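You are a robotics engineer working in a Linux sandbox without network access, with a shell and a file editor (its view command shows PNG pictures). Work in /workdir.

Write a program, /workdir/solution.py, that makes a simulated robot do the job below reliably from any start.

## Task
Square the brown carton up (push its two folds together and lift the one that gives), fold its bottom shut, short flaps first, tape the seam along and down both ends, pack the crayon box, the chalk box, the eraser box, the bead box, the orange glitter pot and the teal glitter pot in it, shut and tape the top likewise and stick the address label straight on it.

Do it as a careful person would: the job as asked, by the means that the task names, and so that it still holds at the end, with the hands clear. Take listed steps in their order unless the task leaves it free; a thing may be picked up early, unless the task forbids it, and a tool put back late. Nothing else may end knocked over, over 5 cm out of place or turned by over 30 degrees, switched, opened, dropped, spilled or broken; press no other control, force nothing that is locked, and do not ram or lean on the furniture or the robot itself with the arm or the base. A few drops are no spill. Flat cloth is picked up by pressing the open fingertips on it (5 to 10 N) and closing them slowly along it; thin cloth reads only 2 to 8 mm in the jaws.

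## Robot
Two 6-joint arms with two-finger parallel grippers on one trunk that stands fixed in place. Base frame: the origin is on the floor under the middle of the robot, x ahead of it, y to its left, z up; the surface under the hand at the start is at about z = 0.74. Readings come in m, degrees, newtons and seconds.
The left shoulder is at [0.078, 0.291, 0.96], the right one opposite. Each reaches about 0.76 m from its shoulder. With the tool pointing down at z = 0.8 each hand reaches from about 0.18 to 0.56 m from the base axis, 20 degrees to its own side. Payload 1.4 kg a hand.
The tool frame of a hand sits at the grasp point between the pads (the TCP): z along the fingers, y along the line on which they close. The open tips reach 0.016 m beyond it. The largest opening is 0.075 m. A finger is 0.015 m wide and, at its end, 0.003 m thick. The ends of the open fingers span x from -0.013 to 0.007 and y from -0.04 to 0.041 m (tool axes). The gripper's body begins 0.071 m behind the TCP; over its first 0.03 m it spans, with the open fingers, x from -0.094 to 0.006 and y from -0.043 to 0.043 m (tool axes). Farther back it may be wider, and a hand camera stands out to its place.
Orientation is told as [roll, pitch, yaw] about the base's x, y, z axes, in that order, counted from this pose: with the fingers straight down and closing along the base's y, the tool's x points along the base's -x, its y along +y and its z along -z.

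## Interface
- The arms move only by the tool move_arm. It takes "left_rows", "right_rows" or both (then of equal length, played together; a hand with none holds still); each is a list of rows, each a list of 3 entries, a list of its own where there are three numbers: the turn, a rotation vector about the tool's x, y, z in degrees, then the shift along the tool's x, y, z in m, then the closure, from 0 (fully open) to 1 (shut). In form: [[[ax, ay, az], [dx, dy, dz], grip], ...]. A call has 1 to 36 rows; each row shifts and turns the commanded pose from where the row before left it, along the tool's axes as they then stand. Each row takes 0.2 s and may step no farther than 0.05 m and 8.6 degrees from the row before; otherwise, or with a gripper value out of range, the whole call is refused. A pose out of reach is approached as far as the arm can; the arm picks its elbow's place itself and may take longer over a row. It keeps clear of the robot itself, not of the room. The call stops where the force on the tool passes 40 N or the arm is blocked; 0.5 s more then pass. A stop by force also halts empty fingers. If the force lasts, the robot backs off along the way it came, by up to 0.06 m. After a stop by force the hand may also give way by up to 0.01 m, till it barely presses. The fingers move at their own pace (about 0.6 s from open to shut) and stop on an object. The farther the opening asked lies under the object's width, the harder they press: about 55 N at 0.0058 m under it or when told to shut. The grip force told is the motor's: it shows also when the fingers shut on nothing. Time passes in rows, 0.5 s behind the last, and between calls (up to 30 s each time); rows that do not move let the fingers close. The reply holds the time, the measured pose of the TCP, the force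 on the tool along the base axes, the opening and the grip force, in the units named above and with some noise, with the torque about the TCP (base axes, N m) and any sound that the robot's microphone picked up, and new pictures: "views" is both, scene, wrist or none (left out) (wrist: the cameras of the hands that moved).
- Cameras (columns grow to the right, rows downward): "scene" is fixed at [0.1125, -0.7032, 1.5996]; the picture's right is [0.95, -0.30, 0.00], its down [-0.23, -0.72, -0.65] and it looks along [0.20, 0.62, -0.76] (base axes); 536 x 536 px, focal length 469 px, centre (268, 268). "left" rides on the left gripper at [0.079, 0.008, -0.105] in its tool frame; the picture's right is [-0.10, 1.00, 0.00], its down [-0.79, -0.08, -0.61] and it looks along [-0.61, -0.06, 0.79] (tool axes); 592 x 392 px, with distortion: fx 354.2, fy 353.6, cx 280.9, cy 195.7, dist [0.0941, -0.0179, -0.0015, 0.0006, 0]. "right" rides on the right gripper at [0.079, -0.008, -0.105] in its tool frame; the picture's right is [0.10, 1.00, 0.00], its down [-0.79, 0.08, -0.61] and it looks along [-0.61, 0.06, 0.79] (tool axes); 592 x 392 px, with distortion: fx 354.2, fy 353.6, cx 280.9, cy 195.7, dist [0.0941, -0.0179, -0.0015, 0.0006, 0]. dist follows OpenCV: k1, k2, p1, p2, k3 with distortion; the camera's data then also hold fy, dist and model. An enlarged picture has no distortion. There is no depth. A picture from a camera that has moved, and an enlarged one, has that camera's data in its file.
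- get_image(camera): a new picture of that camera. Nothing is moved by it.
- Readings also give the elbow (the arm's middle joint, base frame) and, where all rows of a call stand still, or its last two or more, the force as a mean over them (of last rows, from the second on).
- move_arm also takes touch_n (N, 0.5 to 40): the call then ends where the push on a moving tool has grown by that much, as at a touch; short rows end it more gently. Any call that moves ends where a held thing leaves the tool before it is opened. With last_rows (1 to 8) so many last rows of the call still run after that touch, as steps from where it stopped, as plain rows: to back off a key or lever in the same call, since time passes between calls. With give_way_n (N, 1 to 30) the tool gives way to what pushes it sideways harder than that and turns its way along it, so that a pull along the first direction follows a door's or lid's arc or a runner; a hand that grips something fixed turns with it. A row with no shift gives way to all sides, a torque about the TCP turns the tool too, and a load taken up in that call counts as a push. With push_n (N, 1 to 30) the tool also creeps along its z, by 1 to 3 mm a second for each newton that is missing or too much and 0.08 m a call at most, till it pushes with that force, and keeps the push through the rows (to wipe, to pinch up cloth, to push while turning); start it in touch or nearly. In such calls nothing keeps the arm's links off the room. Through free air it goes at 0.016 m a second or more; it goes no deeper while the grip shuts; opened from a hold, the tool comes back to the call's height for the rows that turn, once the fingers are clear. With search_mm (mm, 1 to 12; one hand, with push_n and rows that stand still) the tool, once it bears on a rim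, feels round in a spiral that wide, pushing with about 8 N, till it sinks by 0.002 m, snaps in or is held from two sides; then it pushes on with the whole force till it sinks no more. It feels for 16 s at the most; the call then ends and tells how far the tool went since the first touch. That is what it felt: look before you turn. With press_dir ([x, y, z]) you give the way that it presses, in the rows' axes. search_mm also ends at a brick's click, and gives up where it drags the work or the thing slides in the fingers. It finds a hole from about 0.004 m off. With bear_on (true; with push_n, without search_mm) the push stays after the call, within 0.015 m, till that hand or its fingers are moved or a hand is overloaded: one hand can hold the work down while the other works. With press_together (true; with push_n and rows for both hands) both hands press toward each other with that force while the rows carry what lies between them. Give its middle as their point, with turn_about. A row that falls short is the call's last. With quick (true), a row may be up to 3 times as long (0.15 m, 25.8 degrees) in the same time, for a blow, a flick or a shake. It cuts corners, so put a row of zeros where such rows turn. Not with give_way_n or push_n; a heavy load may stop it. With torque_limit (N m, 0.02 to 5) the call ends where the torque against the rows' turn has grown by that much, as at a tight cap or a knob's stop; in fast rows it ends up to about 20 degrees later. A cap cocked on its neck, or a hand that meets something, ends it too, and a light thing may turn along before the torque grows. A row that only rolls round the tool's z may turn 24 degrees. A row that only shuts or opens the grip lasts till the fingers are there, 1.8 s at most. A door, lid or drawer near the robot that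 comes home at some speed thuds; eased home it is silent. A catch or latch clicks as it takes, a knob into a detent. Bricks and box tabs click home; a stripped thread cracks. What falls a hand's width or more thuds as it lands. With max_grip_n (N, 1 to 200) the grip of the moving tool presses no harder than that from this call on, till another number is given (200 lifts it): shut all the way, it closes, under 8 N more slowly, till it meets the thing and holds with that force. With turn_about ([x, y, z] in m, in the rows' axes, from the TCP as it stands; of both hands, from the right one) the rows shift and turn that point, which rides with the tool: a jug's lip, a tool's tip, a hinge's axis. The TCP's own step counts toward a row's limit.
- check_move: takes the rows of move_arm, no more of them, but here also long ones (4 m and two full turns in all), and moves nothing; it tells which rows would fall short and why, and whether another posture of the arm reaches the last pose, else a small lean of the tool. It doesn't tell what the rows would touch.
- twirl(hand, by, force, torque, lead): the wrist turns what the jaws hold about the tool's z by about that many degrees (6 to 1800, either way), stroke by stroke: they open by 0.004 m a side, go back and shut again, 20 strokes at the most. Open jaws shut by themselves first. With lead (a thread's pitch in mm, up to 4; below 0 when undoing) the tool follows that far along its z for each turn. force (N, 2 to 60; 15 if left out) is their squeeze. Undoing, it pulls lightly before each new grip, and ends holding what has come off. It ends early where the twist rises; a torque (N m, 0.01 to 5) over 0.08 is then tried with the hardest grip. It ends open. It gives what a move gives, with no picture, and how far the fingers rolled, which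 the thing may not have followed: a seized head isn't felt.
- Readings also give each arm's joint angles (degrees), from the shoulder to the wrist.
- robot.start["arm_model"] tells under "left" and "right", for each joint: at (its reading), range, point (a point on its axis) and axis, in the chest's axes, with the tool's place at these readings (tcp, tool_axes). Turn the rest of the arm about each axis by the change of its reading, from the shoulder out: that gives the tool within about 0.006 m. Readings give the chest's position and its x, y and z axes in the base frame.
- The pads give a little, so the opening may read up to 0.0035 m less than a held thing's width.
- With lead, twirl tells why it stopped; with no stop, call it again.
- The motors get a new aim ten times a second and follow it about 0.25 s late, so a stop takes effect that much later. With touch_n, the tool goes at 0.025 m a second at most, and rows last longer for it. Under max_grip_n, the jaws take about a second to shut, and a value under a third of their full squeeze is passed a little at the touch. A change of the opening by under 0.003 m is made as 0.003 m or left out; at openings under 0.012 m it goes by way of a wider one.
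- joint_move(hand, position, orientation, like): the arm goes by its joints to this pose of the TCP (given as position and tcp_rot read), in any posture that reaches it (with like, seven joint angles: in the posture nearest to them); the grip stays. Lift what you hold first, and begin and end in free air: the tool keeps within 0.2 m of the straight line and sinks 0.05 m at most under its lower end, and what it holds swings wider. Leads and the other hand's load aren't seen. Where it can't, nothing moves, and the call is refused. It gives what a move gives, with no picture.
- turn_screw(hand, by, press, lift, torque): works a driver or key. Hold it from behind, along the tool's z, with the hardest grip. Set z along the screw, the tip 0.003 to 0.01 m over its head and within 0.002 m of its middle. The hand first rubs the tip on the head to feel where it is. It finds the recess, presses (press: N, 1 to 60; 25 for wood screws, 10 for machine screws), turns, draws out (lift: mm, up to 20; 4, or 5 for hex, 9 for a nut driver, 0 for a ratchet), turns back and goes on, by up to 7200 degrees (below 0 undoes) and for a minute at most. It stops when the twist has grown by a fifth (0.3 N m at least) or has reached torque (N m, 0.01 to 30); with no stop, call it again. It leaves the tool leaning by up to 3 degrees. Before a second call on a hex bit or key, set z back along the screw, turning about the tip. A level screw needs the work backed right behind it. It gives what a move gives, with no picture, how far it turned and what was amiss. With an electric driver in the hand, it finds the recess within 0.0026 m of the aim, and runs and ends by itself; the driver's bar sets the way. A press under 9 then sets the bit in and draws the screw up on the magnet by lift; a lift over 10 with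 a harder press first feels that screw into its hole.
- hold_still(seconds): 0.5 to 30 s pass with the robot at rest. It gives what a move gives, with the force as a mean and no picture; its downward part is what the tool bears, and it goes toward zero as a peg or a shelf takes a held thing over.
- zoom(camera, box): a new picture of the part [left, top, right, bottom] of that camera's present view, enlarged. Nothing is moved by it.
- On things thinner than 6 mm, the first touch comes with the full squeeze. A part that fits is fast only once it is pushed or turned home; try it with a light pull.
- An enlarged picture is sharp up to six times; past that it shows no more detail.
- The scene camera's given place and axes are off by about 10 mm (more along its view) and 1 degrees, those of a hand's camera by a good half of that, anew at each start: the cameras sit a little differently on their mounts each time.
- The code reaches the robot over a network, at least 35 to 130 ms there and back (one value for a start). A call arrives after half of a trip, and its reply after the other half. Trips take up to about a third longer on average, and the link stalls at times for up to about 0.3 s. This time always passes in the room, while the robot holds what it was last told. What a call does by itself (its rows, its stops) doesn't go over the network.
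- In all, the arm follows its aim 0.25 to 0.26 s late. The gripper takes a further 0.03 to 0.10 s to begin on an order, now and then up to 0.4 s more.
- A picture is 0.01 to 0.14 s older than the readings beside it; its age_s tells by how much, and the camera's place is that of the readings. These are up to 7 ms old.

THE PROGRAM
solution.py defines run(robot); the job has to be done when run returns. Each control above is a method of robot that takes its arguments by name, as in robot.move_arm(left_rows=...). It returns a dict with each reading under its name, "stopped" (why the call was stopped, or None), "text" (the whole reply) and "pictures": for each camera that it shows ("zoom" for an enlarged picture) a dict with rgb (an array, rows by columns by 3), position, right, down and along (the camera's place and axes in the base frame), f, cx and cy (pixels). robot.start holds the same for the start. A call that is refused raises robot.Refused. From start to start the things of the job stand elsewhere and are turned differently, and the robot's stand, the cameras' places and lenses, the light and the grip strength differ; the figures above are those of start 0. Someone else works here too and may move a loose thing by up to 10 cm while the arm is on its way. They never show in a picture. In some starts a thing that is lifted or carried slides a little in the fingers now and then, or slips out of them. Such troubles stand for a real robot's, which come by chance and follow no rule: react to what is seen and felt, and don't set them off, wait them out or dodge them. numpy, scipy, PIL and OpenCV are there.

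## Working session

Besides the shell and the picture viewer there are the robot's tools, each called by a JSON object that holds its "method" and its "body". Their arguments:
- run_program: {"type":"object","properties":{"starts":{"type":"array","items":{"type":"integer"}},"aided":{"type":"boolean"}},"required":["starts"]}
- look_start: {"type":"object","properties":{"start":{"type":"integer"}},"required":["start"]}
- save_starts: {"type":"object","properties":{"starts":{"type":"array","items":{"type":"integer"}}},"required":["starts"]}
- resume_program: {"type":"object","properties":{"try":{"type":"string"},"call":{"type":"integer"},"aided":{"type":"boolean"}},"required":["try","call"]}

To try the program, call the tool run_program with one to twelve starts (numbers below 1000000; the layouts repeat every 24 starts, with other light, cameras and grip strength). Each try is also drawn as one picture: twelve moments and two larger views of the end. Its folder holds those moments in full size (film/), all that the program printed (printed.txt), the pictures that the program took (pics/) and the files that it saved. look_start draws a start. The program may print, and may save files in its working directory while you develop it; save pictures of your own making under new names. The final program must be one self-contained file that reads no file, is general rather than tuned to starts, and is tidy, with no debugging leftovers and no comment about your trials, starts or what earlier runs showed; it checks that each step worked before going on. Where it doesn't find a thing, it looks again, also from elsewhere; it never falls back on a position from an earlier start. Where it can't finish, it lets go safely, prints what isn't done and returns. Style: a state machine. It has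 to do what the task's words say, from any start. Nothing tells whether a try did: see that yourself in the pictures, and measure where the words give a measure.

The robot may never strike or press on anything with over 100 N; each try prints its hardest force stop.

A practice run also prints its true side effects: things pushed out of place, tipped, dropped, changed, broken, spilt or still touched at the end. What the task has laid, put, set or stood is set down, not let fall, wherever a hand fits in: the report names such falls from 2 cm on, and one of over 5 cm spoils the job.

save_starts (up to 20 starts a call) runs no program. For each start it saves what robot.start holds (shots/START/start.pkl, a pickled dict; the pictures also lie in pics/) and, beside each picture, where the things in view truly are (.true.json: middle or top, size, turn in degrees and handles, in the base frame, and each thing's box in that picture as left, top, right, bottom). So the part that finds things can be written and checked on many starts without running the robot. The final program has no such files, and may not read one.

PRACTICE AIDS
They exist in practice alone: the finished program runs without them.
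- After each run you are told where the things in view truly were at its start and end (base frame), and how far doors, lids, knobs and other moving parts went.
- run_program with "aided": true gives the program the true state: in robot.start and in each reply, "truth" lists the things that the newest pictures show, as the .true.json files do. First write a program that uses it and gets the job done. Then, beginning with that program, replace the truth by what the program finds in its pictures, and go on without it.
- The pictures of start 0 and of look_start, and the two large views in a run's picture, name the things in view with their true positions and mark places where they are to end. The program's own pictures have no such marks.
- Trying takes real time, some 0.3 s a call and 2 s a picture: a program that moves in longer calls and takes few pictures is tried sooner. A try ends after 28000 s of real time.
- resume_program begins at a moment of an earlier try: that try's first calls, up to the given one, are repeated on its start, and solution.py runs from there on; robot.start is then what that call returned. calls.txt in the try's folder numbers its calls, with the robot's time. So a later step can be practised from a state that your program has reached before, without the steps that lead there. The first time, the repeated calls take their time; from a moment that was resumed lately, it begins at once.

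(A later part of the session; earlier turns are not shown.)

{"method": "resume_program", "body": {"try": "069_start14", "call": 178, "aided": true}}

```text
start 14: the program ran to its end; ended at 453 s after 83 calls; force stops 0; side effects: mailing back bottom is still touched; mailing front bottom is still touched; mailing gun is still touched; picture: runs/070_start14/film.png
truly, at the start (base frame, m): brown carton middle [0.458, 0.111, 0.742], turned -97.0 degrees; crayon box middle [0.397, 0.357, 0.75], turned -139.0 degrees; brown carton inside top [0.419, 0.116, 0.818], turned -97.0 degrees; chalk box middle [0.515, 0.395, 0.752], turned -133.0 degrees; eraser box middle [0.652, 0.281, 0.754], turned -88.0 degrees; bead box middle [0.668, 0.488, 0.755], turned 157.0 degrees; orange glitter pot middle [0.612, 0.379, 0.761], turned -89.0 degrees; teal glitter pot middle [0.458, 0.507, 0.761], turned 27.0 degrees; address label middle [0.58, -0.406, 0.815], turned -89.0 degrees; brown carton back bottom flap middle [0.357, -0.027, 0.751], turned to 0.0 degrees (shut 90.0, open 0.0); brown carton back wall middle [0.44, -0.037, 0.751], turned to 178.0 degrees (shut 90.0, open 0.0); brown carton front bottom flap middle [0.375, 0.122, 0.742], turned to 0.0 degrees (shut 90.0, open 0.0); brown carton left bottom flap middle [0.383, 0.151, 0.748], turned to 0.0 degrees (shut 90.0, open 0.0); brown carton left wall middle [0.462, 0.141, 0.748], turned to 2.0 degrees (shut 90.0, open 0.0); brown carton back top flap middle [0.523, -0.048, 0.751], turned to 0.0 degrees (shut 90.0, open 0.0); brown carton front top flap middle [0.542, 0.101, 0.742], turned to 0.0 degrees (shut 90.0, open 0.0)
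truly, at the end (base frame, m): brown carton middle [0.442, -0.083, 0.861], turned -41.0 degrees; crayon box middle [0.397, 0.357, 0.75], turned -139.0 degrees; chalk box middle [0.515, 0.395, 0.752], turned -133.0 degrees; eraser box middle [0.652, 0.281, 0.754], turned -88.0 degrees; bead box middle [0.668, 0.488, 0.755], turned 157.0 degrees; orange glitter pot middle [0.612, 0.379, 0.761], turned -89.0 degrees; teal glitter pot middle [0.458, 0.507, 0.761], turned 27.0 degrees; address label middle [0.58, -0.406, 0.815], turned -89.0 degrees; brown carton left bottom flap middle [0.439, 0.024, 0.903], turned to 90.0 degrees (shut 90.0, open 0.0); brown carton back bottom flap middle [0.513, 0.009, 0.907], turned to 90.3 degrees (shut 90.0, open 0.0); brown carton front bottom flap middle [0.467, -0.054, 0.907], turned to 90.1 degrees (shut 90.0, open 0.0); red tape gun middle [0.567, -0.116, 1.029], turned -68.0 degrees; brown carton left wall middle [0.409, 0.047, 0.861], turned to 92.4 degrees (shut 90.0, open 0.0); brown carton right bottom flap middle [0.541, -0.068, 0.903], turned to 90.0 degrees (shut 90.0, open 0.0); brown carton back wall middle [0.538, 0.038, 0.861], turned to 87.6 degrees (shut 90.0, open 0.0); brown carton right wall middle [0.571, -0.092, 0.861], turned to 92.4 degrees (shut 90.0, open 0.0)
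truly, parts that move: brown carton back bottom flap turns from 90 (shut) to 0 (open) degrees: 0 at the start, -10.4 to 90.3 on the way, 90.3 at the end; brown carton back wall turns from 90 (shut) to 0 (open) degrees: 178 at the start, 87.6 to 178 on the way, 87.6 at the end; brown carton front bottom flap turns from 90 (shut) to 0 (open) degrees: 0 at the start, -1 to 90.1 on the way, 90.1 at the end; brown carton left bottom flap turns from 90 (shut) to 0 (open) degrees: 0 at the start, 0 to 116.5 on the way, 90 at the end; brown carton left wall turns from 90 (shut) to 0 (open) degrees: 2 at the start, 2 to 92.4 on the way, 92.4 at the end; brown carton back top flap turns from 90 (shut) to 0 (open) degrees: 0 at the start, 0 to 1 on the way, 0.6 at the end; brown carton front top flap turns from 90 (shut) to 0 (open) degrees: 0 at the start, 0 to 0 on the way, 0 at the end; brown carton right wall turns from 90 (shut) to 0 (open) degrees: 85.4 at the start, 83.6 to 92.4 on the way, 92.4 at the end
failed: y", line 758, in travel
    raise Trouble(f"the {hand} arm cannot reach")
<run_path>.Trouble: the left arm cannot reach
```

```bash
cd /workdir && dev/l.sh 3 0.6 pinned leaned both begun hold cut taped | tail -60
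```

```text
   #195 fork  Kb:-10 Fb:-1 Lb:116 Rb:78 tube (494,-31,861) yaw -41 th 89
#204 t353 toe l (492,72,897) e(-1,-1,-4) r(0,0,0) f(4,-3,-8) w34 | r (480,21,906) e(3,-2,1) r(0,0,0) f(0,-1,-4) w0
   #205 toe  Kb:-10 Fb:-1 Lb:116 Rb:108 tube (494,-31,861) yaw -41 th 89
#206 t355 foot l (486,94,948) e(4,0,-4) r(0,-1,0) f(-7,4,4) w35 | r (473,22,891) e(2,-6,-12) r(-1,0,0) f(-1,1,-4) w0
   #207 foot  Kb:-10 Fb:-1 Lb:105 Rb:123 tube (491,-29,861) yaw -40 th 92
#209 t361 33 l (461,68,944) e(0,-1,-1) r(-2,1,0) f(-8,4,3) w2 | r (497,7,989) e(-1,2,-10) r(-1,1,0) f(0,-1,3) w0
   #210 33  Kb:31 Fb:-1 Lb:88 Rb:81 tube (491,-26,861) yaw -41 th 92
#212 t364 68 l (450,55,926) e(0,-1,2) r(-2,0,0) f(-8,3,1) w2 | r (498,8,990) e(0,2,-9) r(-1,1,0) f(0,-1,3) w0
   #213 68  Kb:67 Fb:-1 Lb:89 Rb:87 tube (491,-25,862) yaw -41 th 92
#220 t379 pinned l (406,30,940) e(2,1,-5) r(0,0,0) f(-7,2,0) w20 | r (565,-40,918) e(2,2,6) r(0,-2,0) f(0,0,-15) w0
   #221 pinned  Kb:90 Fb:-1 Lb:90 Rb:90 tube (489,-25,861) yaw -41 th 92
#226 t395 leaned l (444,-16,974) e(3,0,-8) r(0,0,0) f(-3,3,3) w45 | r (566,-40,917) e(3,2,6) r(0,-2,0) f(0,0,-15) w0
   #227 leaned  Kb:90 Fb:29 Lb:90 Rb:90 tube (489,-24,861) yaw -41 th 92
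#232 t405 both l (465,-12,915) e(-6,-2,6) r(-1,1,0) f(1,-1,-17) w70 | r (566,-40,917) e(3,2,5) r(0,-2,0) f(0,0,-15) w0
   #233 both  Kb:90 Fb:88 Lb:90 Rb:90 tube (489,-24,861) yaw -41 th 92
#234 t408 shut l (465,-11,915) e(-6,-1,6) r(-1,1,0) f(1,-1,-17) w70 | r (570,-39,959) e(7,4,7) r(1,-3,0) f(-1,-1,-2) w0
   #235 shut  Kb:90 Fb:88 Lb:90 Rb:90 tube (490,-24,861) yaw -41 th 92
== shut #235 t408 wall 142
== held #241 t423 wall 163
  #245 (-121,-45,-15,3,0) (-115,1,-55) trim (0,-1,6)
  #246 (-115,-45,-15,5,0) (-117,-2,-52) trim (0,1,10)
  #247 t438 move_arm !!  heard: rip
  #247 (-115,-30,-15,5,0) (-116,-1,-33) trim (0,1,12)
  #248 (-115,-15,-15,5,0) (-116,0,-22) trim (0,1,16)
  #249 t440 move_arm !!  heard: rip
  #249 (-115,-6,-10,5,0) (-113,-3,6) trim (0,3,9)
  #250 (-115,-2,-10,5,0) (-109,-4,12) trim (0,5,1)
  #251 (-115,2,-10,5,0) (-109,-4,12) trim (0,8,-5)
  #252 (-115,6,-10,5,0) (-109,-4,12) trim (0,10,-9)
  #253 (-115,10,-10,5,0) (-109,-4,12) trim (0,13,-11)
  #254 (-115,14,-10,5,0) (-110,-1,12) trim (0,13,-10)
  #255 (-115,18,-10,5,0) (-109,6,13) trim (0,10,-6)
  #256 (-100,12,-5,1,-3) (-113,9,2) trim (9,4,3)
  #257 (-85,12,4,0,-6) (-114,26,-25) trim (25,-11,3)
  #258 (-65,12,10,0,-6) (-113,25,-25) trim (25,-25,3)
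  #259 t452 move_arm !!  the left forearm leant on something, up to 13 N
  #259 (-40,12,18,0,-6) (-114,37,-22) trim (25,-25,3)
#259 t452 begun l (466,-9,915) e(-5,1,6) r(-1,0,0) f(1,-1,-17) w70 | r (565,-62,1072) e(54,-83,-44) r(-9,1,-16) f(-14,6,11) w22
   #260 begun  Kb:90 Fb:90 Lb:90 Rb:90 tube (490,-22,861) yaw -41 th 92
  attitude left (-5,-5,-5,-5,-5) (73,-61,-31)
  #261 t453 move_arm !!  left hand out of reach, approached as far as the arm can: row 2 (row 2: the arm would meet the other arm; short by 0.012 m and 2.0 degrees) ; the left forearm leant on something, up to 12 N
Traceback (most recent call last):
  File "solution.py", line 1511, in run
    experiment(job, job.body, state)
    ~~~~~~~~~~^^^^^^^^^^^^^^^^^^^^^^
  File "solution.py", line 1570, in experiment
    T=Taping(body,job.C); T.begin(); dbg('begun'); T.hold_down(job.C); dbg('hold'); T.finish(); dbg('cut')
                                                   ~~~~~~~~~~~^^^^^^^
  File "solution.py", line 1373, in hold_down
    body.approach("left", tip_at(point + .03 * Z, R), 1, 0)
    ~~~~~~~~~~~~~^^^^^^^^^^^^^^^^^^^^^^^^^^^^^^^^^^^^^^^^^^
  File "solution.py", line 784, in approach
    if self.travel(hand, drawn_back(pose, back), grip):
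       ~~~~~~~~~~~^^^^^^^^^^^^^^^^^^^^^^^^^^^^^^^^^^^^
  File "solution.py", line 758, in travel
    raise Trouble(f"the {hand} arm cannot reach")
<run_path>.Trouble: the left arm cannot reach

end #261 t453 wall 219

ls: cannot access 's*hold*.jpg': No such file or directory
ls: cannot access 's*cut*.jpg': No such file or directory
ls: cannot access 's*taped*.jpg': No such file or directory
```

```bash
cd /workdir && ls runs/070_start14 runs/070_start14/film | head -60; python3 dev/mont.py tmp/m.png 2 0.9 runs/070_start14/s0233*.jpg runs/070_start14/s0260*.jpg $(ls runs/070_start14/film/* | tail -2)
```

```text
runs/070_start14:
calls.txt
ck_0235_shut.pkl
ck_0241_held.pkl
film
film.png
log.txt
pics
printed.txt
s0189_near.jpg
s0195_fork.jpg
s0205_toe.jpg
s0207_foot.jpg
s0210_33.jpg
s0213_68.jpg
s0221_pinned.jpg
s0227_leaned.jpg
s0233_both.jpg
s0235_shut.jpg
s0260_begun.jpg
solution.py

runs/070_start14/film:
00_219s.png
01_232s.png
02_247s.png
03_279s.png
04_295s.png
05_312s.png
06_329s.png
07_347s.png
08_370s.png
09_416s.png
10_439s.png
11_453s.png
```

View /workdir/tmp/m.png

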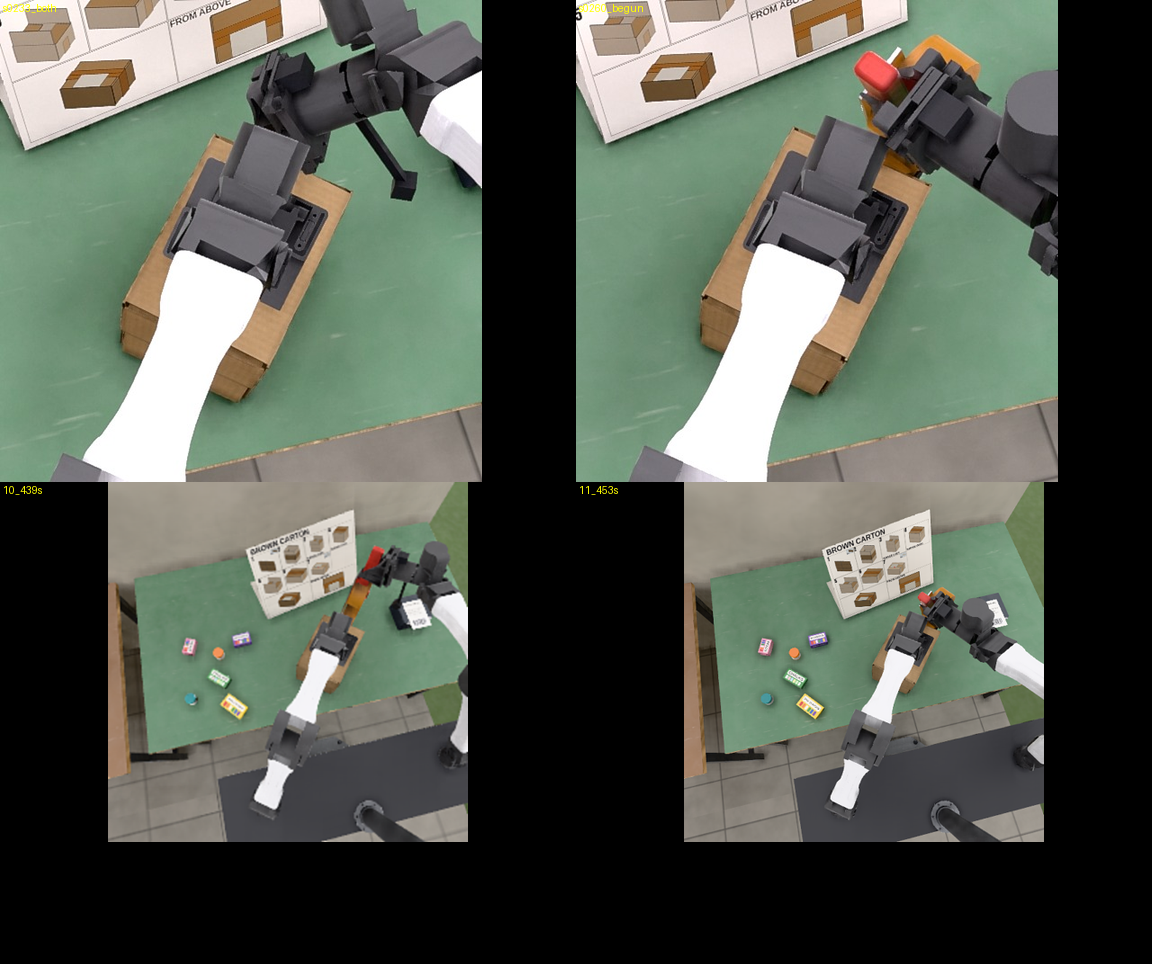

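```bash
cd /workdir; cat > dev/reach10.py <<'E'
import sys; sys.path.insert(0,'/workdir/dev')
from off import *
import lib, time; lib.ints=ints
b=fake_body()
b.right.carry(REVERSED.inverse(),GUN_BALLS,4.3,vec(.02,0,.028))
for lower in (OPEN,SHUT):
  for x,y,yaw in ((.48,-.03,-40),(.48,-.06,-40),(.45,-.03,-40),(.48,-.03,-30),(.45,-.06,-35),(.51,-.05,-40)):
    C=standing(x,y,yaw,upper=SHUT,lower=lower); print(lower[0],x,y,yaw)
    T=Taping(b,C)
    keys=[(-.145,-.045,-15),(-.12,-.045,-15),(-.12,0,-10),(-.1,.012,-5),(-.085,.012,4),(-.065,.012,10),(-.04,.012,18),(0,.012,25),(.04,.012,33),(.1,.012,45),(.12,.01,48),(.12,-.045,52),(.12,-.045,20)]
    P=stack([T.pose(*k) for k in keys]); q=b.right.angles(P)
    print('  gun',ints(b.ease('right',P,[TABLE_TOP],width=.022)))
    b.right.width=.022
    for along,skew in ((.07,-64),(.07,-52),(.05,-64),(.07,-40)):
        out=[]
        for flip in (1,):
            S=astride(C,RIGHT,(along,skew,flip),Key(90,0,.07,.041))
            way=stack([astride(C,RIGHT,(along,skew,flip),Key(a,0,.07,r)) for a,r in ((22,.1),(20,.056),(45,.055),(70,.048),(90,.041))])
            print('   span',along,skew,ints(b.ease('left',way,[TABLE_TOP],width=.07)),ints([b.ease('left',stack([S]),width=.07,partner=p)[0] for p in q[2:8]]))
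    for pt in ((-.04,-.056),(0,-.06),(-.08,-.056)):
        b.attitude('left',[T.seam@vec(*pt,.002)],[TABLE_TOP],[C.hull],q[[6,8,10,11]])
E
python3 dev/reach10.py
```

```text
0.0 0.48 -0.03 -40
  gun (25,27,30,34,41,48,58,61,57,52,47,44,51)
   span 0.07 -64 (52,45,44,41,39) (39,39,39,39,39,39)
   span 0.07 -52 (67,60,58,54,52) (52,52,52,52,52,12)
   span 0.05 -64 (56,50,48,46,44) (44,44,44,44,44,20)
   span 0.07 -40 (52,61,64,69,68) (68,68,68,68,32,-29)
  attitude left (13,5,13,3,-2) (-15,-85,-50)
  attitude left (17,17,17,1,17) (17,-94,-31)
  attitude left (8,15,7,-8,-17) (17,-94,-31)
0.0 0.48 -0.06 -40
  gun (22,24,26,30,37,44,53,57,52,50,49,42,46)
   span 0.07 -64 (56,50,48,45,44) (44,44,44,44,44,39)
   span 0.07 -52 (72,65,62,59,57) (57,57,57,57,57,11)
   span 0.05 -64 (61,55,53,50,49) (49,49,49,49,49,20)
   span 0.07 -40 (51,60,63,68,71) (71,71,71,71,31,-30)
  attitude left (11,5,11,11,11) (-15,-85,-50)
  attitude left (16,16,16,16,16) (-15,-85,-50)
  attitude left (8,15,7,6,1) (17,-94,-31)
0.0 0.45 -0.03 -40
  gun (25,27,30,35,42,50,60,56,53,48,43,40,48)
   span 0.07 -64 (47,41,39,36,34) (34,34,34,34,34,34)
   span 0.07 -52 (62,55,53,49,47) (47,47,47,47,47,11)
   span 0.05 -64 (51,45,43,40,38) (38,38,38,38,38,20)
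   span 0.07 -40 (53,62,65,64,62) (62,62,62,62,31,-29)
  attitude left (16,5,16,13,1) (-15,-85,-50)
  attitude left (17,18,17,11,18) (17,-94,-31)
  attitude left (10,10,10,6,5) (-15,-85,-50)
0.0 0.48 -0.03 -30
  gun (18,19,21,25,31,36,44,55,52,45,45,36,45)
   span 0.07 -64 (53,48,45,42,40) (40,40,40,40,40,39)
   span 0.07 -52 (68,63,59,55,53) (53,53,53,53,53,10)
   span 0.05 -64 (58,53,49,46,45) (45,45,45,45,45,20)
   span 0.07 -40 (51,59,63,68,69) (69,69,69,69,30,-31)
  attitude left (17,5,17,17,17) (-15,-85,-50)
  attitude left (21,24,19,25,25) (15,-85,-50)
  attitude left (19,15,22,22,22) (15,-85,-50)
0.0 0.45 -0.06 -35
  gun (18,20,22,26,33,39,48,52,46,43,43,35,39)
   span 0.07 -64 (53,47,44,41,39) (39,39,39,39,39,39)
   span 0.07 -52 (68,62,58,54,52) (52,52,52,52,52,10)
   span 0.05 -64 (57,52,49,46,44) (44,44,44,44,44,20)
   span 0.07 -40 (51,60,63,68,68) (68,68,68,68,30,-31)
  attitude left (18,6,11,18,18) (-15,-85,-50)
  attitude left (18,18,18,18,18) (-15,-85,-50)
  attitude left (18,15,30,29,30) (15,-85,-50)
0.0 0.51 -0.05 -40
  gun (23,25,27,31,38,44,53,64,58,54,53,42,51)
   span 0.07 -64 (60,54,52,49,48) (48,48,48,48,48,39)
   span 0.07 -52 (72,69,67,63,61) (61,61,61,61,61,12)
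   span 0.05 -64 (65,59,57,54,53) (53,53,53,53,53,20)
   span 0.07 -40 (50,59,62,66,70) (70,70,70,70,32,-29)
  attitude left (6,5,1,-4,2) (17,-94,-31)
  attitude left (17,18,17,1,18) (17,-94,-31)
  attitude left (8,15,7,3,-10) (17,-94,-31)
90.0 0.48 -0.03 -40
  gun (25,27,30,34,41,48,54,48,45,44,42,13,41)
   span 0.07 -64 (41,37,36,35,34) (34,34,34,34,34,34)
   span 0.07 -52 (55,50,48,46,45) (45,45,45,45,45,12)
   span 0.05 -64 (46,42,41,40,39) (39,39,39,39,39,20)
   span 0.07 -40 (68,65,63,61,59) (59,59,59,59,32,-29)
  attitude left (16,5,17,8,-1) (-15,-85,-50)
  attitude left (17,17,17,14,17) (17,-94,-31)
  attitude left (8,15,7,-9,0) (17,-94,-31)
90.0 0.48 -0.06 -40
  gun (22,24,26,30,37,44,52,44,40,40,41,13,35)
   span 0.07 -64 (46,42,41,40,39) (39,39,39,39,39,39)
   span 0.07 -52 (59,55,53,51,50) (50,50,50,50,50,11)
   span 0.05 -64 (50,47,46,45,43) (43,43,43,43,43,20)
   span 0.07 -40 (67,70,68,66,64) (64,64,64,64,31,-30)
  attitude left (14,3,22,12,22) (17,-94,-31)
  attitude left (17,20,17,20,20) (17,-94,-31)
  attitude left (14,14,23,0,17) (17,-94,-31)
90.0 0.45 -0.03 -40
  gun (25,27,30,35,42,50,48,43,41,44,42,1,37)
   span 0.07 -64 (36,32,31,29,29) (29,29,29,29,29,29)
   span 0.07 -52 (49,44,43,41,39) (39,39,39,39,39,11)
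   span 0.05 -64 (40,37,35,34,34) (34,34,34,34,34,20)
   span 0.07 -40 (65,59,57,54,53) (53,53,53,53,31,-29)
  attitude left (14,3,20,4,20) (17,-94,-31)
  attitude left (17,18,17,18,18) (17,-94,-31)
  attitude left (13,13,13,10,-6) (-15,-85,-50)
90.0 0.48 -0.03 -30
  gun (18,19,21,25,31,36,44,47,40,34,34,6,34)
   span 0.07 -64 (43,40,38,36,35) (35,35,35,35,35,35)
   span 0.07 -52 (56,52,50,47,46) (46,46,46,46,46,10)
   span 0.05 -64 (47,45,42,41,40) (40,40,40,40,40,20)
   span 0.07 -40 (67,67,64,61,60) (60,60,60,60,30,-31)
  attitude left (17,5,17,17,17) (-15,-85,-50)
  attitude left (21,24,19,25,25) (15,-85,-50)
  attitude left (19,15,27,27,27) (15,-85,-50)
90.0 0.45 -0.06 -35
  gun (18,20,22,26,33,39,47,39,33,32,33,-1,28)
   span 0.07 -64 (42,39,37,35,35) (35,35,35,35,35,35)
   span 0.07 -52 (55,51,49,46,45) (45,45,45,45,45,10)
   span 0.05 -64 (46,44,41,40,39) (39,39,39,39,39,20)
   span 0.07 -40 (68,66,63,60,59) (59,59,59,59,30,-31)
  attitude left (19,5,19,19,19) (-15,-85,-50)
  attitude left (28,22,19,29,29) (-13,-73,-67)
  attitude left (18,15,30,30,30) (15,-85,-50)
90.0 0.51 -0.05 -40
  gun (23,25,27,31,38,44,53,51,46,43,41,15,42)
   span 0.07 -64 (50,46,45,44,43) (43,43,43,43,43,39)
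   span 0.07 -52 (64,59,57,56,55) (55,55,55,55,55,12)
   span 0.05 -64 (55,51,50,49,45) (45,45,45,45,45,20)
   span 0.07 -40 (66,74,73,71,69) (69,69,69,69,32,-29)
  attitude left (14,3,20,-4,20) (17,-94,-31)
  attitude left (17,18,17,17,18) (17,-94,-31)
  attitude left (8,15,7,-3,-9) (17,-94,-31)
```

```bash
cd /workdir && python3 - <<'E'
s=open('src/g2_flaps.py').read()
s=s.replace('''    _, span = best_hold(body, "left", RIGHT, keys, [one_down], holds(3, 7))
''','''    span = [astride(carton, RIGHT, SPAN, key) for key in keys]
''')
s=s.replace('''STANCES = [''','''SPAN = (.07, -62, 1)
STANCES = [''')
open('src/g2_flaps.py','w').write(s)
s=open('src/g3_tape.py').read()
s=s.replace("vec(-.04, -.056, .002)","vec(0, -.06, .002)")
open('src/g3_tape.py','w').write(s)
E
dev/b.sh dev/x45.py runs/069_start14/ck_0178_creased.pkl
```

```text
resume: runs/069_start14/ck_0178_creased.pkl
```

{"method": "resume_program", "body": {"try": "069_start14", "call": 178, "aided": true}}

```text
start 14: the program ran to its end; ended at 485 s after 109 calls; force stops 0; side effects: mailing back bottom is still touched; mailing gun is still touched; picture: runs/071_start14/film.png
truly, at the start (base frame, m): brown carton middle [0.458, 0.111, 0.742], turned -97.0 degrees; crayon box middle [0.397, 0.357, 0.75], turned -139.0 degrees; brown carton inside top [0.419, 0.116, 0.818], turned -97.0 degrees; chalk box middle [0.515, 0.395, 0.752], turned -133.0 degrees; eraser box middle [0.652, 0.281, 0.754], turned -88.0 degrees; bead box middle [0.668, 0.488, 0.755], turned 157.0 degrees; orange glitter pot middle [0.612, 0.379, 0.761], turned -89.0 degrees; teal glitter pot middle [0.458, 0.507, 0.761], turned 27.0 degrees; address label middle [0.58, -0.406, 0.815],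 turned -89.0 degrees; brown carton back bottom flap middle [0.357, -0.027, 0.751], turned to 0.0 degrees (shut 90.0, open 0.0); brown carton back wall middle [0.44, -0.037, 0.751], turned to 178.0 degrees (shut 90.0, open 0.0); brown carton front bottom flap middle [0.375, 0.122, 0.742], turned to 0.0 degrees (shut 90.0, open 0.0); brown carton left bottom flap middle [0.383, 0.151, 0.748], turned to 0.0 degrees (shut 90.0, open 0.0); brown carton left wall middle [0.462, 0.141, 0.748], turned to 2.0 degrees (shut 90.0, open 0.0); brown carton back top flap middle [0.523, -0.048, 0.751], turned to 0.0 degrees (shut 90.0, open 0.0); brown carton front top flap middle [0.542, 0.101, 0.742], turned to 0.0 degrees (shut 90.0, open 0.0)
truly, at the end (base frame, m): brown carton middle [0.439, -0.082, 0.861], turned -42.0 degrees; crayon box middle [0.397, 0.357, 0.75], turned -139.0 degrees; brown carton inside top [0.49, -0.025, 0.901], turned -42.0 degrees; chalk box middle [0.515, 0.395, 0.752], turned -133.0 degrees; eraser box middle [0.652, 0.281, 0.754], turned -88.0 degrees; bead box middle [0.668, 0.488, 0.755], turned 157.0 degrees; orange glitter pot middle [0.612, 0.379, 0.761], turned -89.0 degrees; teal glitter pot middle [0.458, 0.507, 0.761], turned 27.0 degrees; address label middle [0.58, -0.406, 0.815], turned -89.0 degrees; brown carton back bottom flap middle [0.512, 0.007, 0.907], turned to 90.3 degrees (shut 90.0, open 0.0); brown carton back wall middle [0.537, 0.036, 0.861], turned to 88.2 degrees (shut 90.0, open 0.0); red tape gun middle [0.365, 0.075, 1.051], turned -45.0 degrees; brown carton left bottom flap middle [0.437, 0.023, 0.903], turned to 90.0 degrees (shut 90.0, open 0.0); brown carton right bottom flap middle [0.539, -0.07, 0.903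], turned to 90.0 degrees (shut 90.0, open 0.0); brown carton front bottom flap middle [0.464, -0.054, 0.907], turned to 90.3 degrees (shut 90.0, open 0.0); brown carton left wall middle [0.408, 0.048, 0.861], turned to 91.8 degrees (shut 90.0, open 0.0)
truly, parts that move: brown carton back bottom flap turns from 90 (shut) to 0 (open) degrees: 0 at the start, -10.3 to 90.3 on the way, 90.3 at the end; brown carton back wall turns from 90 (shut) to 0 (open) degrees: 178 at the start, 87.6 to 178 on the way, 88.2 at the end; brown carton front bottom flap turns from 90 (shut) to 0 (open) degrees: 0 at the start, -1 to 90.3 on the way, 90.3 at the end; brown carton left bottom flap turns from 90 (shut) to 0 (open) degrees: 0 at the start, 0 to 116.8 on the way, 90 at the end; brown carton left wall turns from 90 (shut) to 0 (open) degrees: 2 at the start, 2 to 92.4 on the way, 91.8 at the end; brown carton back top flap turns from 90 (shut) to 0 (open) degrees: 0 at the start, 0 to 0.7 on the way, 0.7 at the end; brown carton front top flap turns from 90 (shut) to 0 (open) degrees: 0 at the start, 0 to 0 on the way, 0 at the end; brown carton right bottom flap turns from 90 (shut) to 0 (open) degrees: 64.5 at the start, 64.4 to 121.6 on the way, 90 at the end
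failed: py", line 609, in move
    raise Trouble(f"the {hand} arm cannot reach")
<run_path>.Trouble: the right arm cannot reach
```

```bash
cd /workdir && dev/l.sh 3 0.7 both begun hold cut taped | tail -62
```

```text
#258 t451 begun l (444,9,917) e(3,-7,8) r(-2,-1,0) f(3,-2,-18) w70 | r (523,-30,1122) e(5,-4,13) r(0,-3,0) f(0,1,-6) w22
   #259 begun  Kb:90 Fb:90 Lb:90 Rb:90 tube (488,-23,861) yaw -42 th 92
  attitude left (16,17,17,-3,17) (17,-94,-31)
  #265 t462 move_arm !!  heard: rip
#265 t462 hold l (527,17,918) e(0,-2,7) r(-1,-2,-1) f(1,-1,-19) w0 | r (521,-29,1122) e(4,-3,13) r(0,-3,-1) f(-1,0,-6) w22
   #266 hold  Kb:90 Fb:90 Lb:90 Rb:90 tube (488,-24,861) yaw -42 th 92
  #267 t465 move_arm !!  heard: rip
  #267 (0,12,25,0,-6) (-4,2,18) trim (7,7,-6)
  #268 t467 move_arm !!  heard: rip
  #268 (40,12,33,0,-6) (41,2,18) trim (6,5,-6)
  #269 t469 move_arm !!  heard: rip
  #269 (75,12,40,0,-6) (74,4,17) trim (7,3,-6)
  #270 t470 move_arm !!  heard: rip
  #270 (99,12,45,0,-6) (95,5,15) trim (9,0,-6)
  #271 t471 move_arm !!  the left forearm leant on something, up to 6 N
  #271 (107,15,48,0,-3) (96,10,15) trim (15,-7,-6)
  #272 t472 move_arm !!  right hand out of reach, approached as far as the arm can: row 2 (row 2: the arm would meet the other arm; short by 0.007 m and 1.0 degrees) ; the left forearm leant on something, up to 6 N
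  #272 (111,15,48,0,-3) (97,10,16) trim (23,-13,-6)
  #273 t473 move_arm !!  right hand out of reach, approached as far as the arm can: row 1 (row 1: the arm would meet the other arm; short by 0.027 m and 4.0 degrees) ; the left forearm leant on something, up to 4 N
  #273 (115,15,48,0,-3) (97,10,16) trim (25,-18,-6)
  #274 t474 move_arm !!  right hand out of reach, approached as far as the arm can: row 1 (row 1: the arm would meet the other arm; short by 0.027 m and 4.0 degrees) ; the left forearm leant on something, up to 6 N
  #274 (119,15,48,0,-3) (98,10,16) trim (25,-24,-6)
  #275 t475 move_arm !!  right hand out of reach, approached as far as the arm can: row 1 (row 1: the arm would meet the other arm; short by 0.028 m and 4.0 degrees) ; the left forearm leant on something, up to 6 N
  #275 (123,15,48,0,-3) (97,10,16) trim (25,-25,-6)
  #276 t476 move_arm !!  right hand out of reach, approached as far as the arm can: row 1 (row 1: the arm would meet the other arm; short by 0.028 m and 4.0 degrees) ; the left forearm leant on something, up to 6 N
  #276 (127,15,48,0,-3) (98,10,16) trim (25,-25,-6)
  #277 t476 move_arm !!  right hand out of reach, approached as far as the arm can: row 1 (row 1: the arm would meet the other arm; short by 0.026 m and 4.0 degrees) ; the left forearm leant on something, up to 6 N
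  #277 (131,15,48,0,-3) (98,10,16) trim (25,-25,-6)
  #278 t477 move_arm !!  right hand out of reach, approached as far as the arm can: row 1 (row 1: the arm would meet the other arm; short by 0.029 m and 5.0 degrees) ; the left forearm leant on something, up to 6 N
  #278 (98,-6,50,-3,0) (98,10,16) trim (0,-25,-19)
  #279 t478 move_arm !!  right hand out of reach, approached as far as the arm can: row 1 (row 1: the arm would meet the other arm; short by 0.017 m and 4.0 degrees) ; the left forearm leant on something, up to 6 N
  #279 (98,-12,52,-5,0) (98,10,16) trim (0,-25,-25)
  #280 t479 move_arm !!  right hand out of reach, approached as far as the arm can: row 1 (row 1: the arm would meet the other arm; short by 0.015 m and 4.0 degrees) ; the left forearm leant on something, up to 6 N
  #280 (98,-28,52,-5,0) (98,10,16) trim (0,-25,-25)
  #281 t480 move_arm !!  right hand out of reach, approached as far as the arm can: row 1 (row 1: the arm would meet the other arm; short by 0.014 m and 4.0 degrees) ; the left forearm leant on something, up to 6 N
  #281 (98,-45,52,-5,0) (98,10,16) trim (0,-25,-25)
  #282 t480 move_arm !!  right hand out of reach, approached as far as the arm can: row 1 (row 1: the arm would meet the other arm; short by 0.017 m and 4.0 degrees) ; the left forearm leant on something, up to 6 N
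  #282 (98,-45,40,-5,0) (98,10,16) trim (0,-25,-25)
  #283 t481 move_arm !!  right hand out of reach, approached as far as the arm can: row 1 (row 1: the arm would meet the other arm; short by 0.024 m and 6.0 degrees) ; the left forearm leant on something, up to 6 N
  #283 (98,-45,30,-5,0) (98,10,16) trim (0,-25,-25)
  #284 t482 move_arm !!  right hand out of reach, approached as far as the arm can: row 1 (row 1: the arm would meet the other arm; short by 0.026 m and 5.0 degrees) ; the left forearm leant on something, up to 6 N
  #284 (98,-45,20,-5,0) (97,10,16) trim (0,-25,-25)
  #285 t483 move_arm !!  right hand out of reach, approached as far as the arm can: row 1 (row 1: the arm would meet the other arm; short by 0.029 m and 8.0 degrees) ; the left forearm leant on something, up to 6 N
#285 t483 cut l (527,17,918) e(0,-1,7) r(-1,-2,-1) f(1,-2,-20) w0 | r (340,136,1077) e(0,0,0) r(0,0,0) f(0,0,-4) w22
   #286 cut  Kb:90 Fb:90 Lb:90 Rb:90 tube (488,-23,861) yaw -42 th 92
  #287 t485 move_arm !!  right hand out of reach, approached as far as the arm can: row 1 (row 1: the arm would meet the other arm; short by 0.044 m and 5.0 degrees) ; the left forearm leant on something, up to 7 N
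Traceback (most recent call last):
  File "solution.py", line 1512, in run
    experiment(job, job.body, state)
    ~~~~~~~~~~^^^^^^^^^^^^^^^^^^^^^^
  File "solution.py", line 1572, in experiment
    lay_gun(body,job.rest); body.move(left=[FREE,body.left.aimed.shifted(.04*Z)]); body.park('left','right'); see('taped'); checkpoint('taped')
    ~~~~~~~^^^^^^^^^^^^^^^
  File "solution.py", line 1298, in lay_gun
    body.move(right=pose.shifted(.015 * Z), speed=.1)
    ~~~~~~~~~^^^^^^^^^^^^^^^^^^^^^^^^^^^^^^^^^^^^^^^^
  File "solution.py", line 609, in move
    raise Trouble(f"the {hand} arm cannot reach")
<run_path>.Trouble: the right arm cannot reach

end #287 t485 wall 270

ls: cannot access 's*taped*.jpg': No such file or directory
```

View /workdir/tmp/m.png

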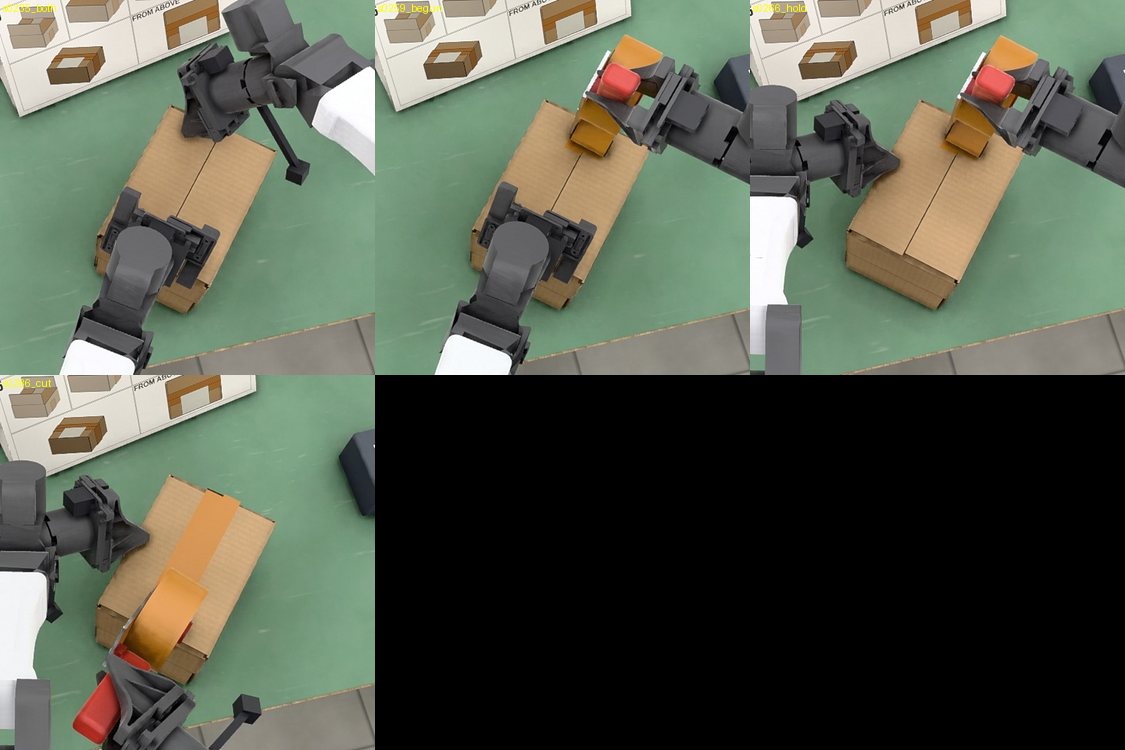

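```bash
cd /workdir && cat > dev/lay2.py <<'E'
import sys; sys.path.insert(0,'/workdir/dev')
from off import *
tiles=[]
for n in range(24):
    T=truth(n); s=pickle.load(open('/workdir/shots/%d/start.pkl'%n,'rb'))
    if n==0: print({k:{a:b for a,b in v.items() if a!='box'} for k,v in T.items() if k in('leaflet','address label','red tape gun','crayon box','teal glitter pot')}, list(T))
    f=lambda k: ('%s %4d'%(ints(100*vec(*T[k]['centre'][:2])),T[k]['yaw']) if k in T else '-').ljust(15)
    print('%2d'%n,'flat',f('brown carton'),'gun',f('red tape gun'),'lab',f('address label'),'card',f('leaflet'),' '.join(ints(100*vec(*T[k]['centre'][:2])) for k in ('crayon box','chalk box','eraser box','bead box','orange glitter pot','teal glitter pot') if k in T))
    c=Camera(s['pictures']['scene']); xs=np.linspace(.95,.1,213); ys=np.linspace(.7,-.7,350)
    P=np.stack([*np.meshgrid(xs,ys,indexing='ij'),np.full((213,350),TABLE)],-1); uv=c.project(P).astype(np.float32)
    im=cv2.remap(s['pictures']['scene']['rgb'],uv[...,0],uv[...,1],cv2.INTER_LINEAR)[...,::-1].copy()
    W=standing(.48,-.05,-40); q=corners_of(W.hull)[[0,2,6,4]]; cv2.polylines(im,[np.c_[(.7-q[:,1])*250,(.95-q[:,0])*250].astype(np.int32)],True,(0,255,255),1)
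    cv2.putText(im,str(n),(4,14),0,.5,(0,0,255),2); tiles.append(im)
cv2.imwrite('/workdir/tmp/m.png',np.vstack([np.hstack(tiles[i:i+4]) for i in range(0,24,4)]))
E
python3 dev/lay2.py
```

```text
{'crayon box': {'name': 'crayon box', 'centre': [0.272, 0.198, 0.75], 'size': [0.092, 0.052, 0.02], 'yaw': -115.0, 'tilt': 0, 'foot_top_z': [0.74, 0.76]}, 'teal glitter pot': {'name': 'teal glitter pot', 'centre': [0.443, 0.186, 0.761], 'size': [0.038, 0.038, 0.042], 'yaw': -160.0, 'tilt': 0, 'foot_top_z': [0.74, 0.782]}, 'address label': {'name': 'address label', 'centre': [0.406, -0.489, 0.815], 'size': [0.076, 0.114, 0.0], 'yaw': -103.0, 'tilt': 0, 'foot_top_z': [0.814, 0.816]}, 'red tape gun': {'name': 'red tape gun', 'centre': [0.344, -0.275, 0.769], 'size': [0.307, 0.125, 0.058], 'yaw': 9.0, 'tilt': 0, 'foot_top_z': [0.74, 0.798], 'handles': [[0.255, -0.307, 0.769]]}} ['crayon box', 'brown carton inside', 'chalk box', 'eraser box', 'bead box', 'orange glitter pot', 'teal glitter pot', 'address label', 'brown carton left wall', 'brown carton left top flap', 'brown carton left bottom flap', 'brown carton front top flap', 'brown carton front bottom flap', 'brown carton back wall', 'brown carton back top flap', 'red tape gun']
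 0 flat -               gun (34,-28)    9   lab (41,-49) -103   card -               (27,20) (28,44) (38,41) (55,40) (45,28) (44,19)
 1 flat (44,0)  -26     gun (48,-25)   -2   lab (48,-48)  -86   card -               (40,37) (74,25) (52,35) (47,20) (36,24) (31,36)
 2 flat (33,21)  -61    gun -               lab (28,-35)  -81   card -               (30,42) (51,41) (55,53) (39,41) (45,52) (53,22)
 3 flat (42,18)  -70    gun -               lab (55,-38)  -65   card -               (69,10) (49,38) (60,27) (58,49) (70,30) (65,37)
 4 flat (46,3) -108     gun -               lab (37,-47)  -71   card -               (53,48) (67,34) (50,24) (60,20) (41,22) (52,33)
 5 flat (46,15) -110    gun -               lab (47,-36)  -74   card -               (49,38) (50,57) (64,46) (39,50) (61,33) (72,27)
 6 flat (40,12)  -90    gun -               lab (38,-38)  -90   card -               (32,31) (52,45) (62,30) (43,46) (58,1) (52,32)
 7 flat (51,11)  -87    gun -               lab (46,-42)  -70   card -               (58,32) (54,46) (66,22) (45,31) (36,38) (73,40)
 8 flat -               gun -               lab (52,-42) -100   card -               (41,33) (36,45) (52,34) (62,46) (73,28) (45,43)
 9 flat -               gun -               lab (34,-39) -108   card -               (31,28) (36,39) (48,35) (45,45) (65,13) (65,31)
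10 flat (48,-4) -124    gun -               lab (41,-51)  -78   card -               (58,32) (42,42) (31,5) (37,16) (58,17) (35,32)
11 flat (50,3)  -91     gun -               lab (61,-52)  -61   card -               (52,22) (58,34) (74,30) (74,14) (40,39) (65,19)
12 flat (40,20)  -90    gun (46,-19)    2   lab (42,-32)  -90   card -               (59,19) (35,50) (68,38) (46,55) (45,36) (46,46)
13 flat (33,8)  -94     gun -               lab (40,-46)  -65   card -               (35,30) (31,42) (56,1) (55,37) (50,13) (56,28)
14 flat (46,11)  -97    gun -               lab (58,-41)  -89   card -               (40,36) (52,40) (65,28) (67,49) (61,38) (46,51)
15 flat (49,10)  -68    gun (53,-24)    1   lab (47,-45) -110   card -               (43,29) (42,40) (70,6) (68,42) (71,18) (61,33)
16 flat (34,2)  -96     gun -               lab (31,-52)  -82   card -               (51,32) (36,24) (56,16) (46,17) (28,19)
17 flat (48,15)  -80    gun -               lab (52,-38)  -65   card -               (63,48) (48,43) (73,28) (50,55) (76,50) (58,36)
18 flat (46,15)   -8    gun -               lab (45,-36) -122   card -               (47,34) (47,46) (60,41) (56,53) (70,48) (34,50)
19 flat (30,6) -102     gun -               lab (44,-43) -104   card -               (57,18) (30,45) (23,36) (56,30) (32,21) (42,19)
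20 flat (45,18)  -94    gun (48,-16)    2   lab (55,-35)  -74   card -               (66,13) (45,50) (71,48) (72,34) (60,43) (43,37)
21 flat (47,8)  -69     gun -               lab (44,-42)  -94   card -               (48,33) (35,30) (38,42) (48,43) (63,35) (66,44)
22 flat (41,2) -109     gun (44,-32)   15   lab (48,-51) -113   card -               (46,22) (29,25) (62,-1) (42,42) (59,15) (46,34)
23 flat (40,12) -117    gun -               lab (44,-36)  -81   card -               (34,31) (31,46) (48,30) (55,52) (48,41) (68,42)
```

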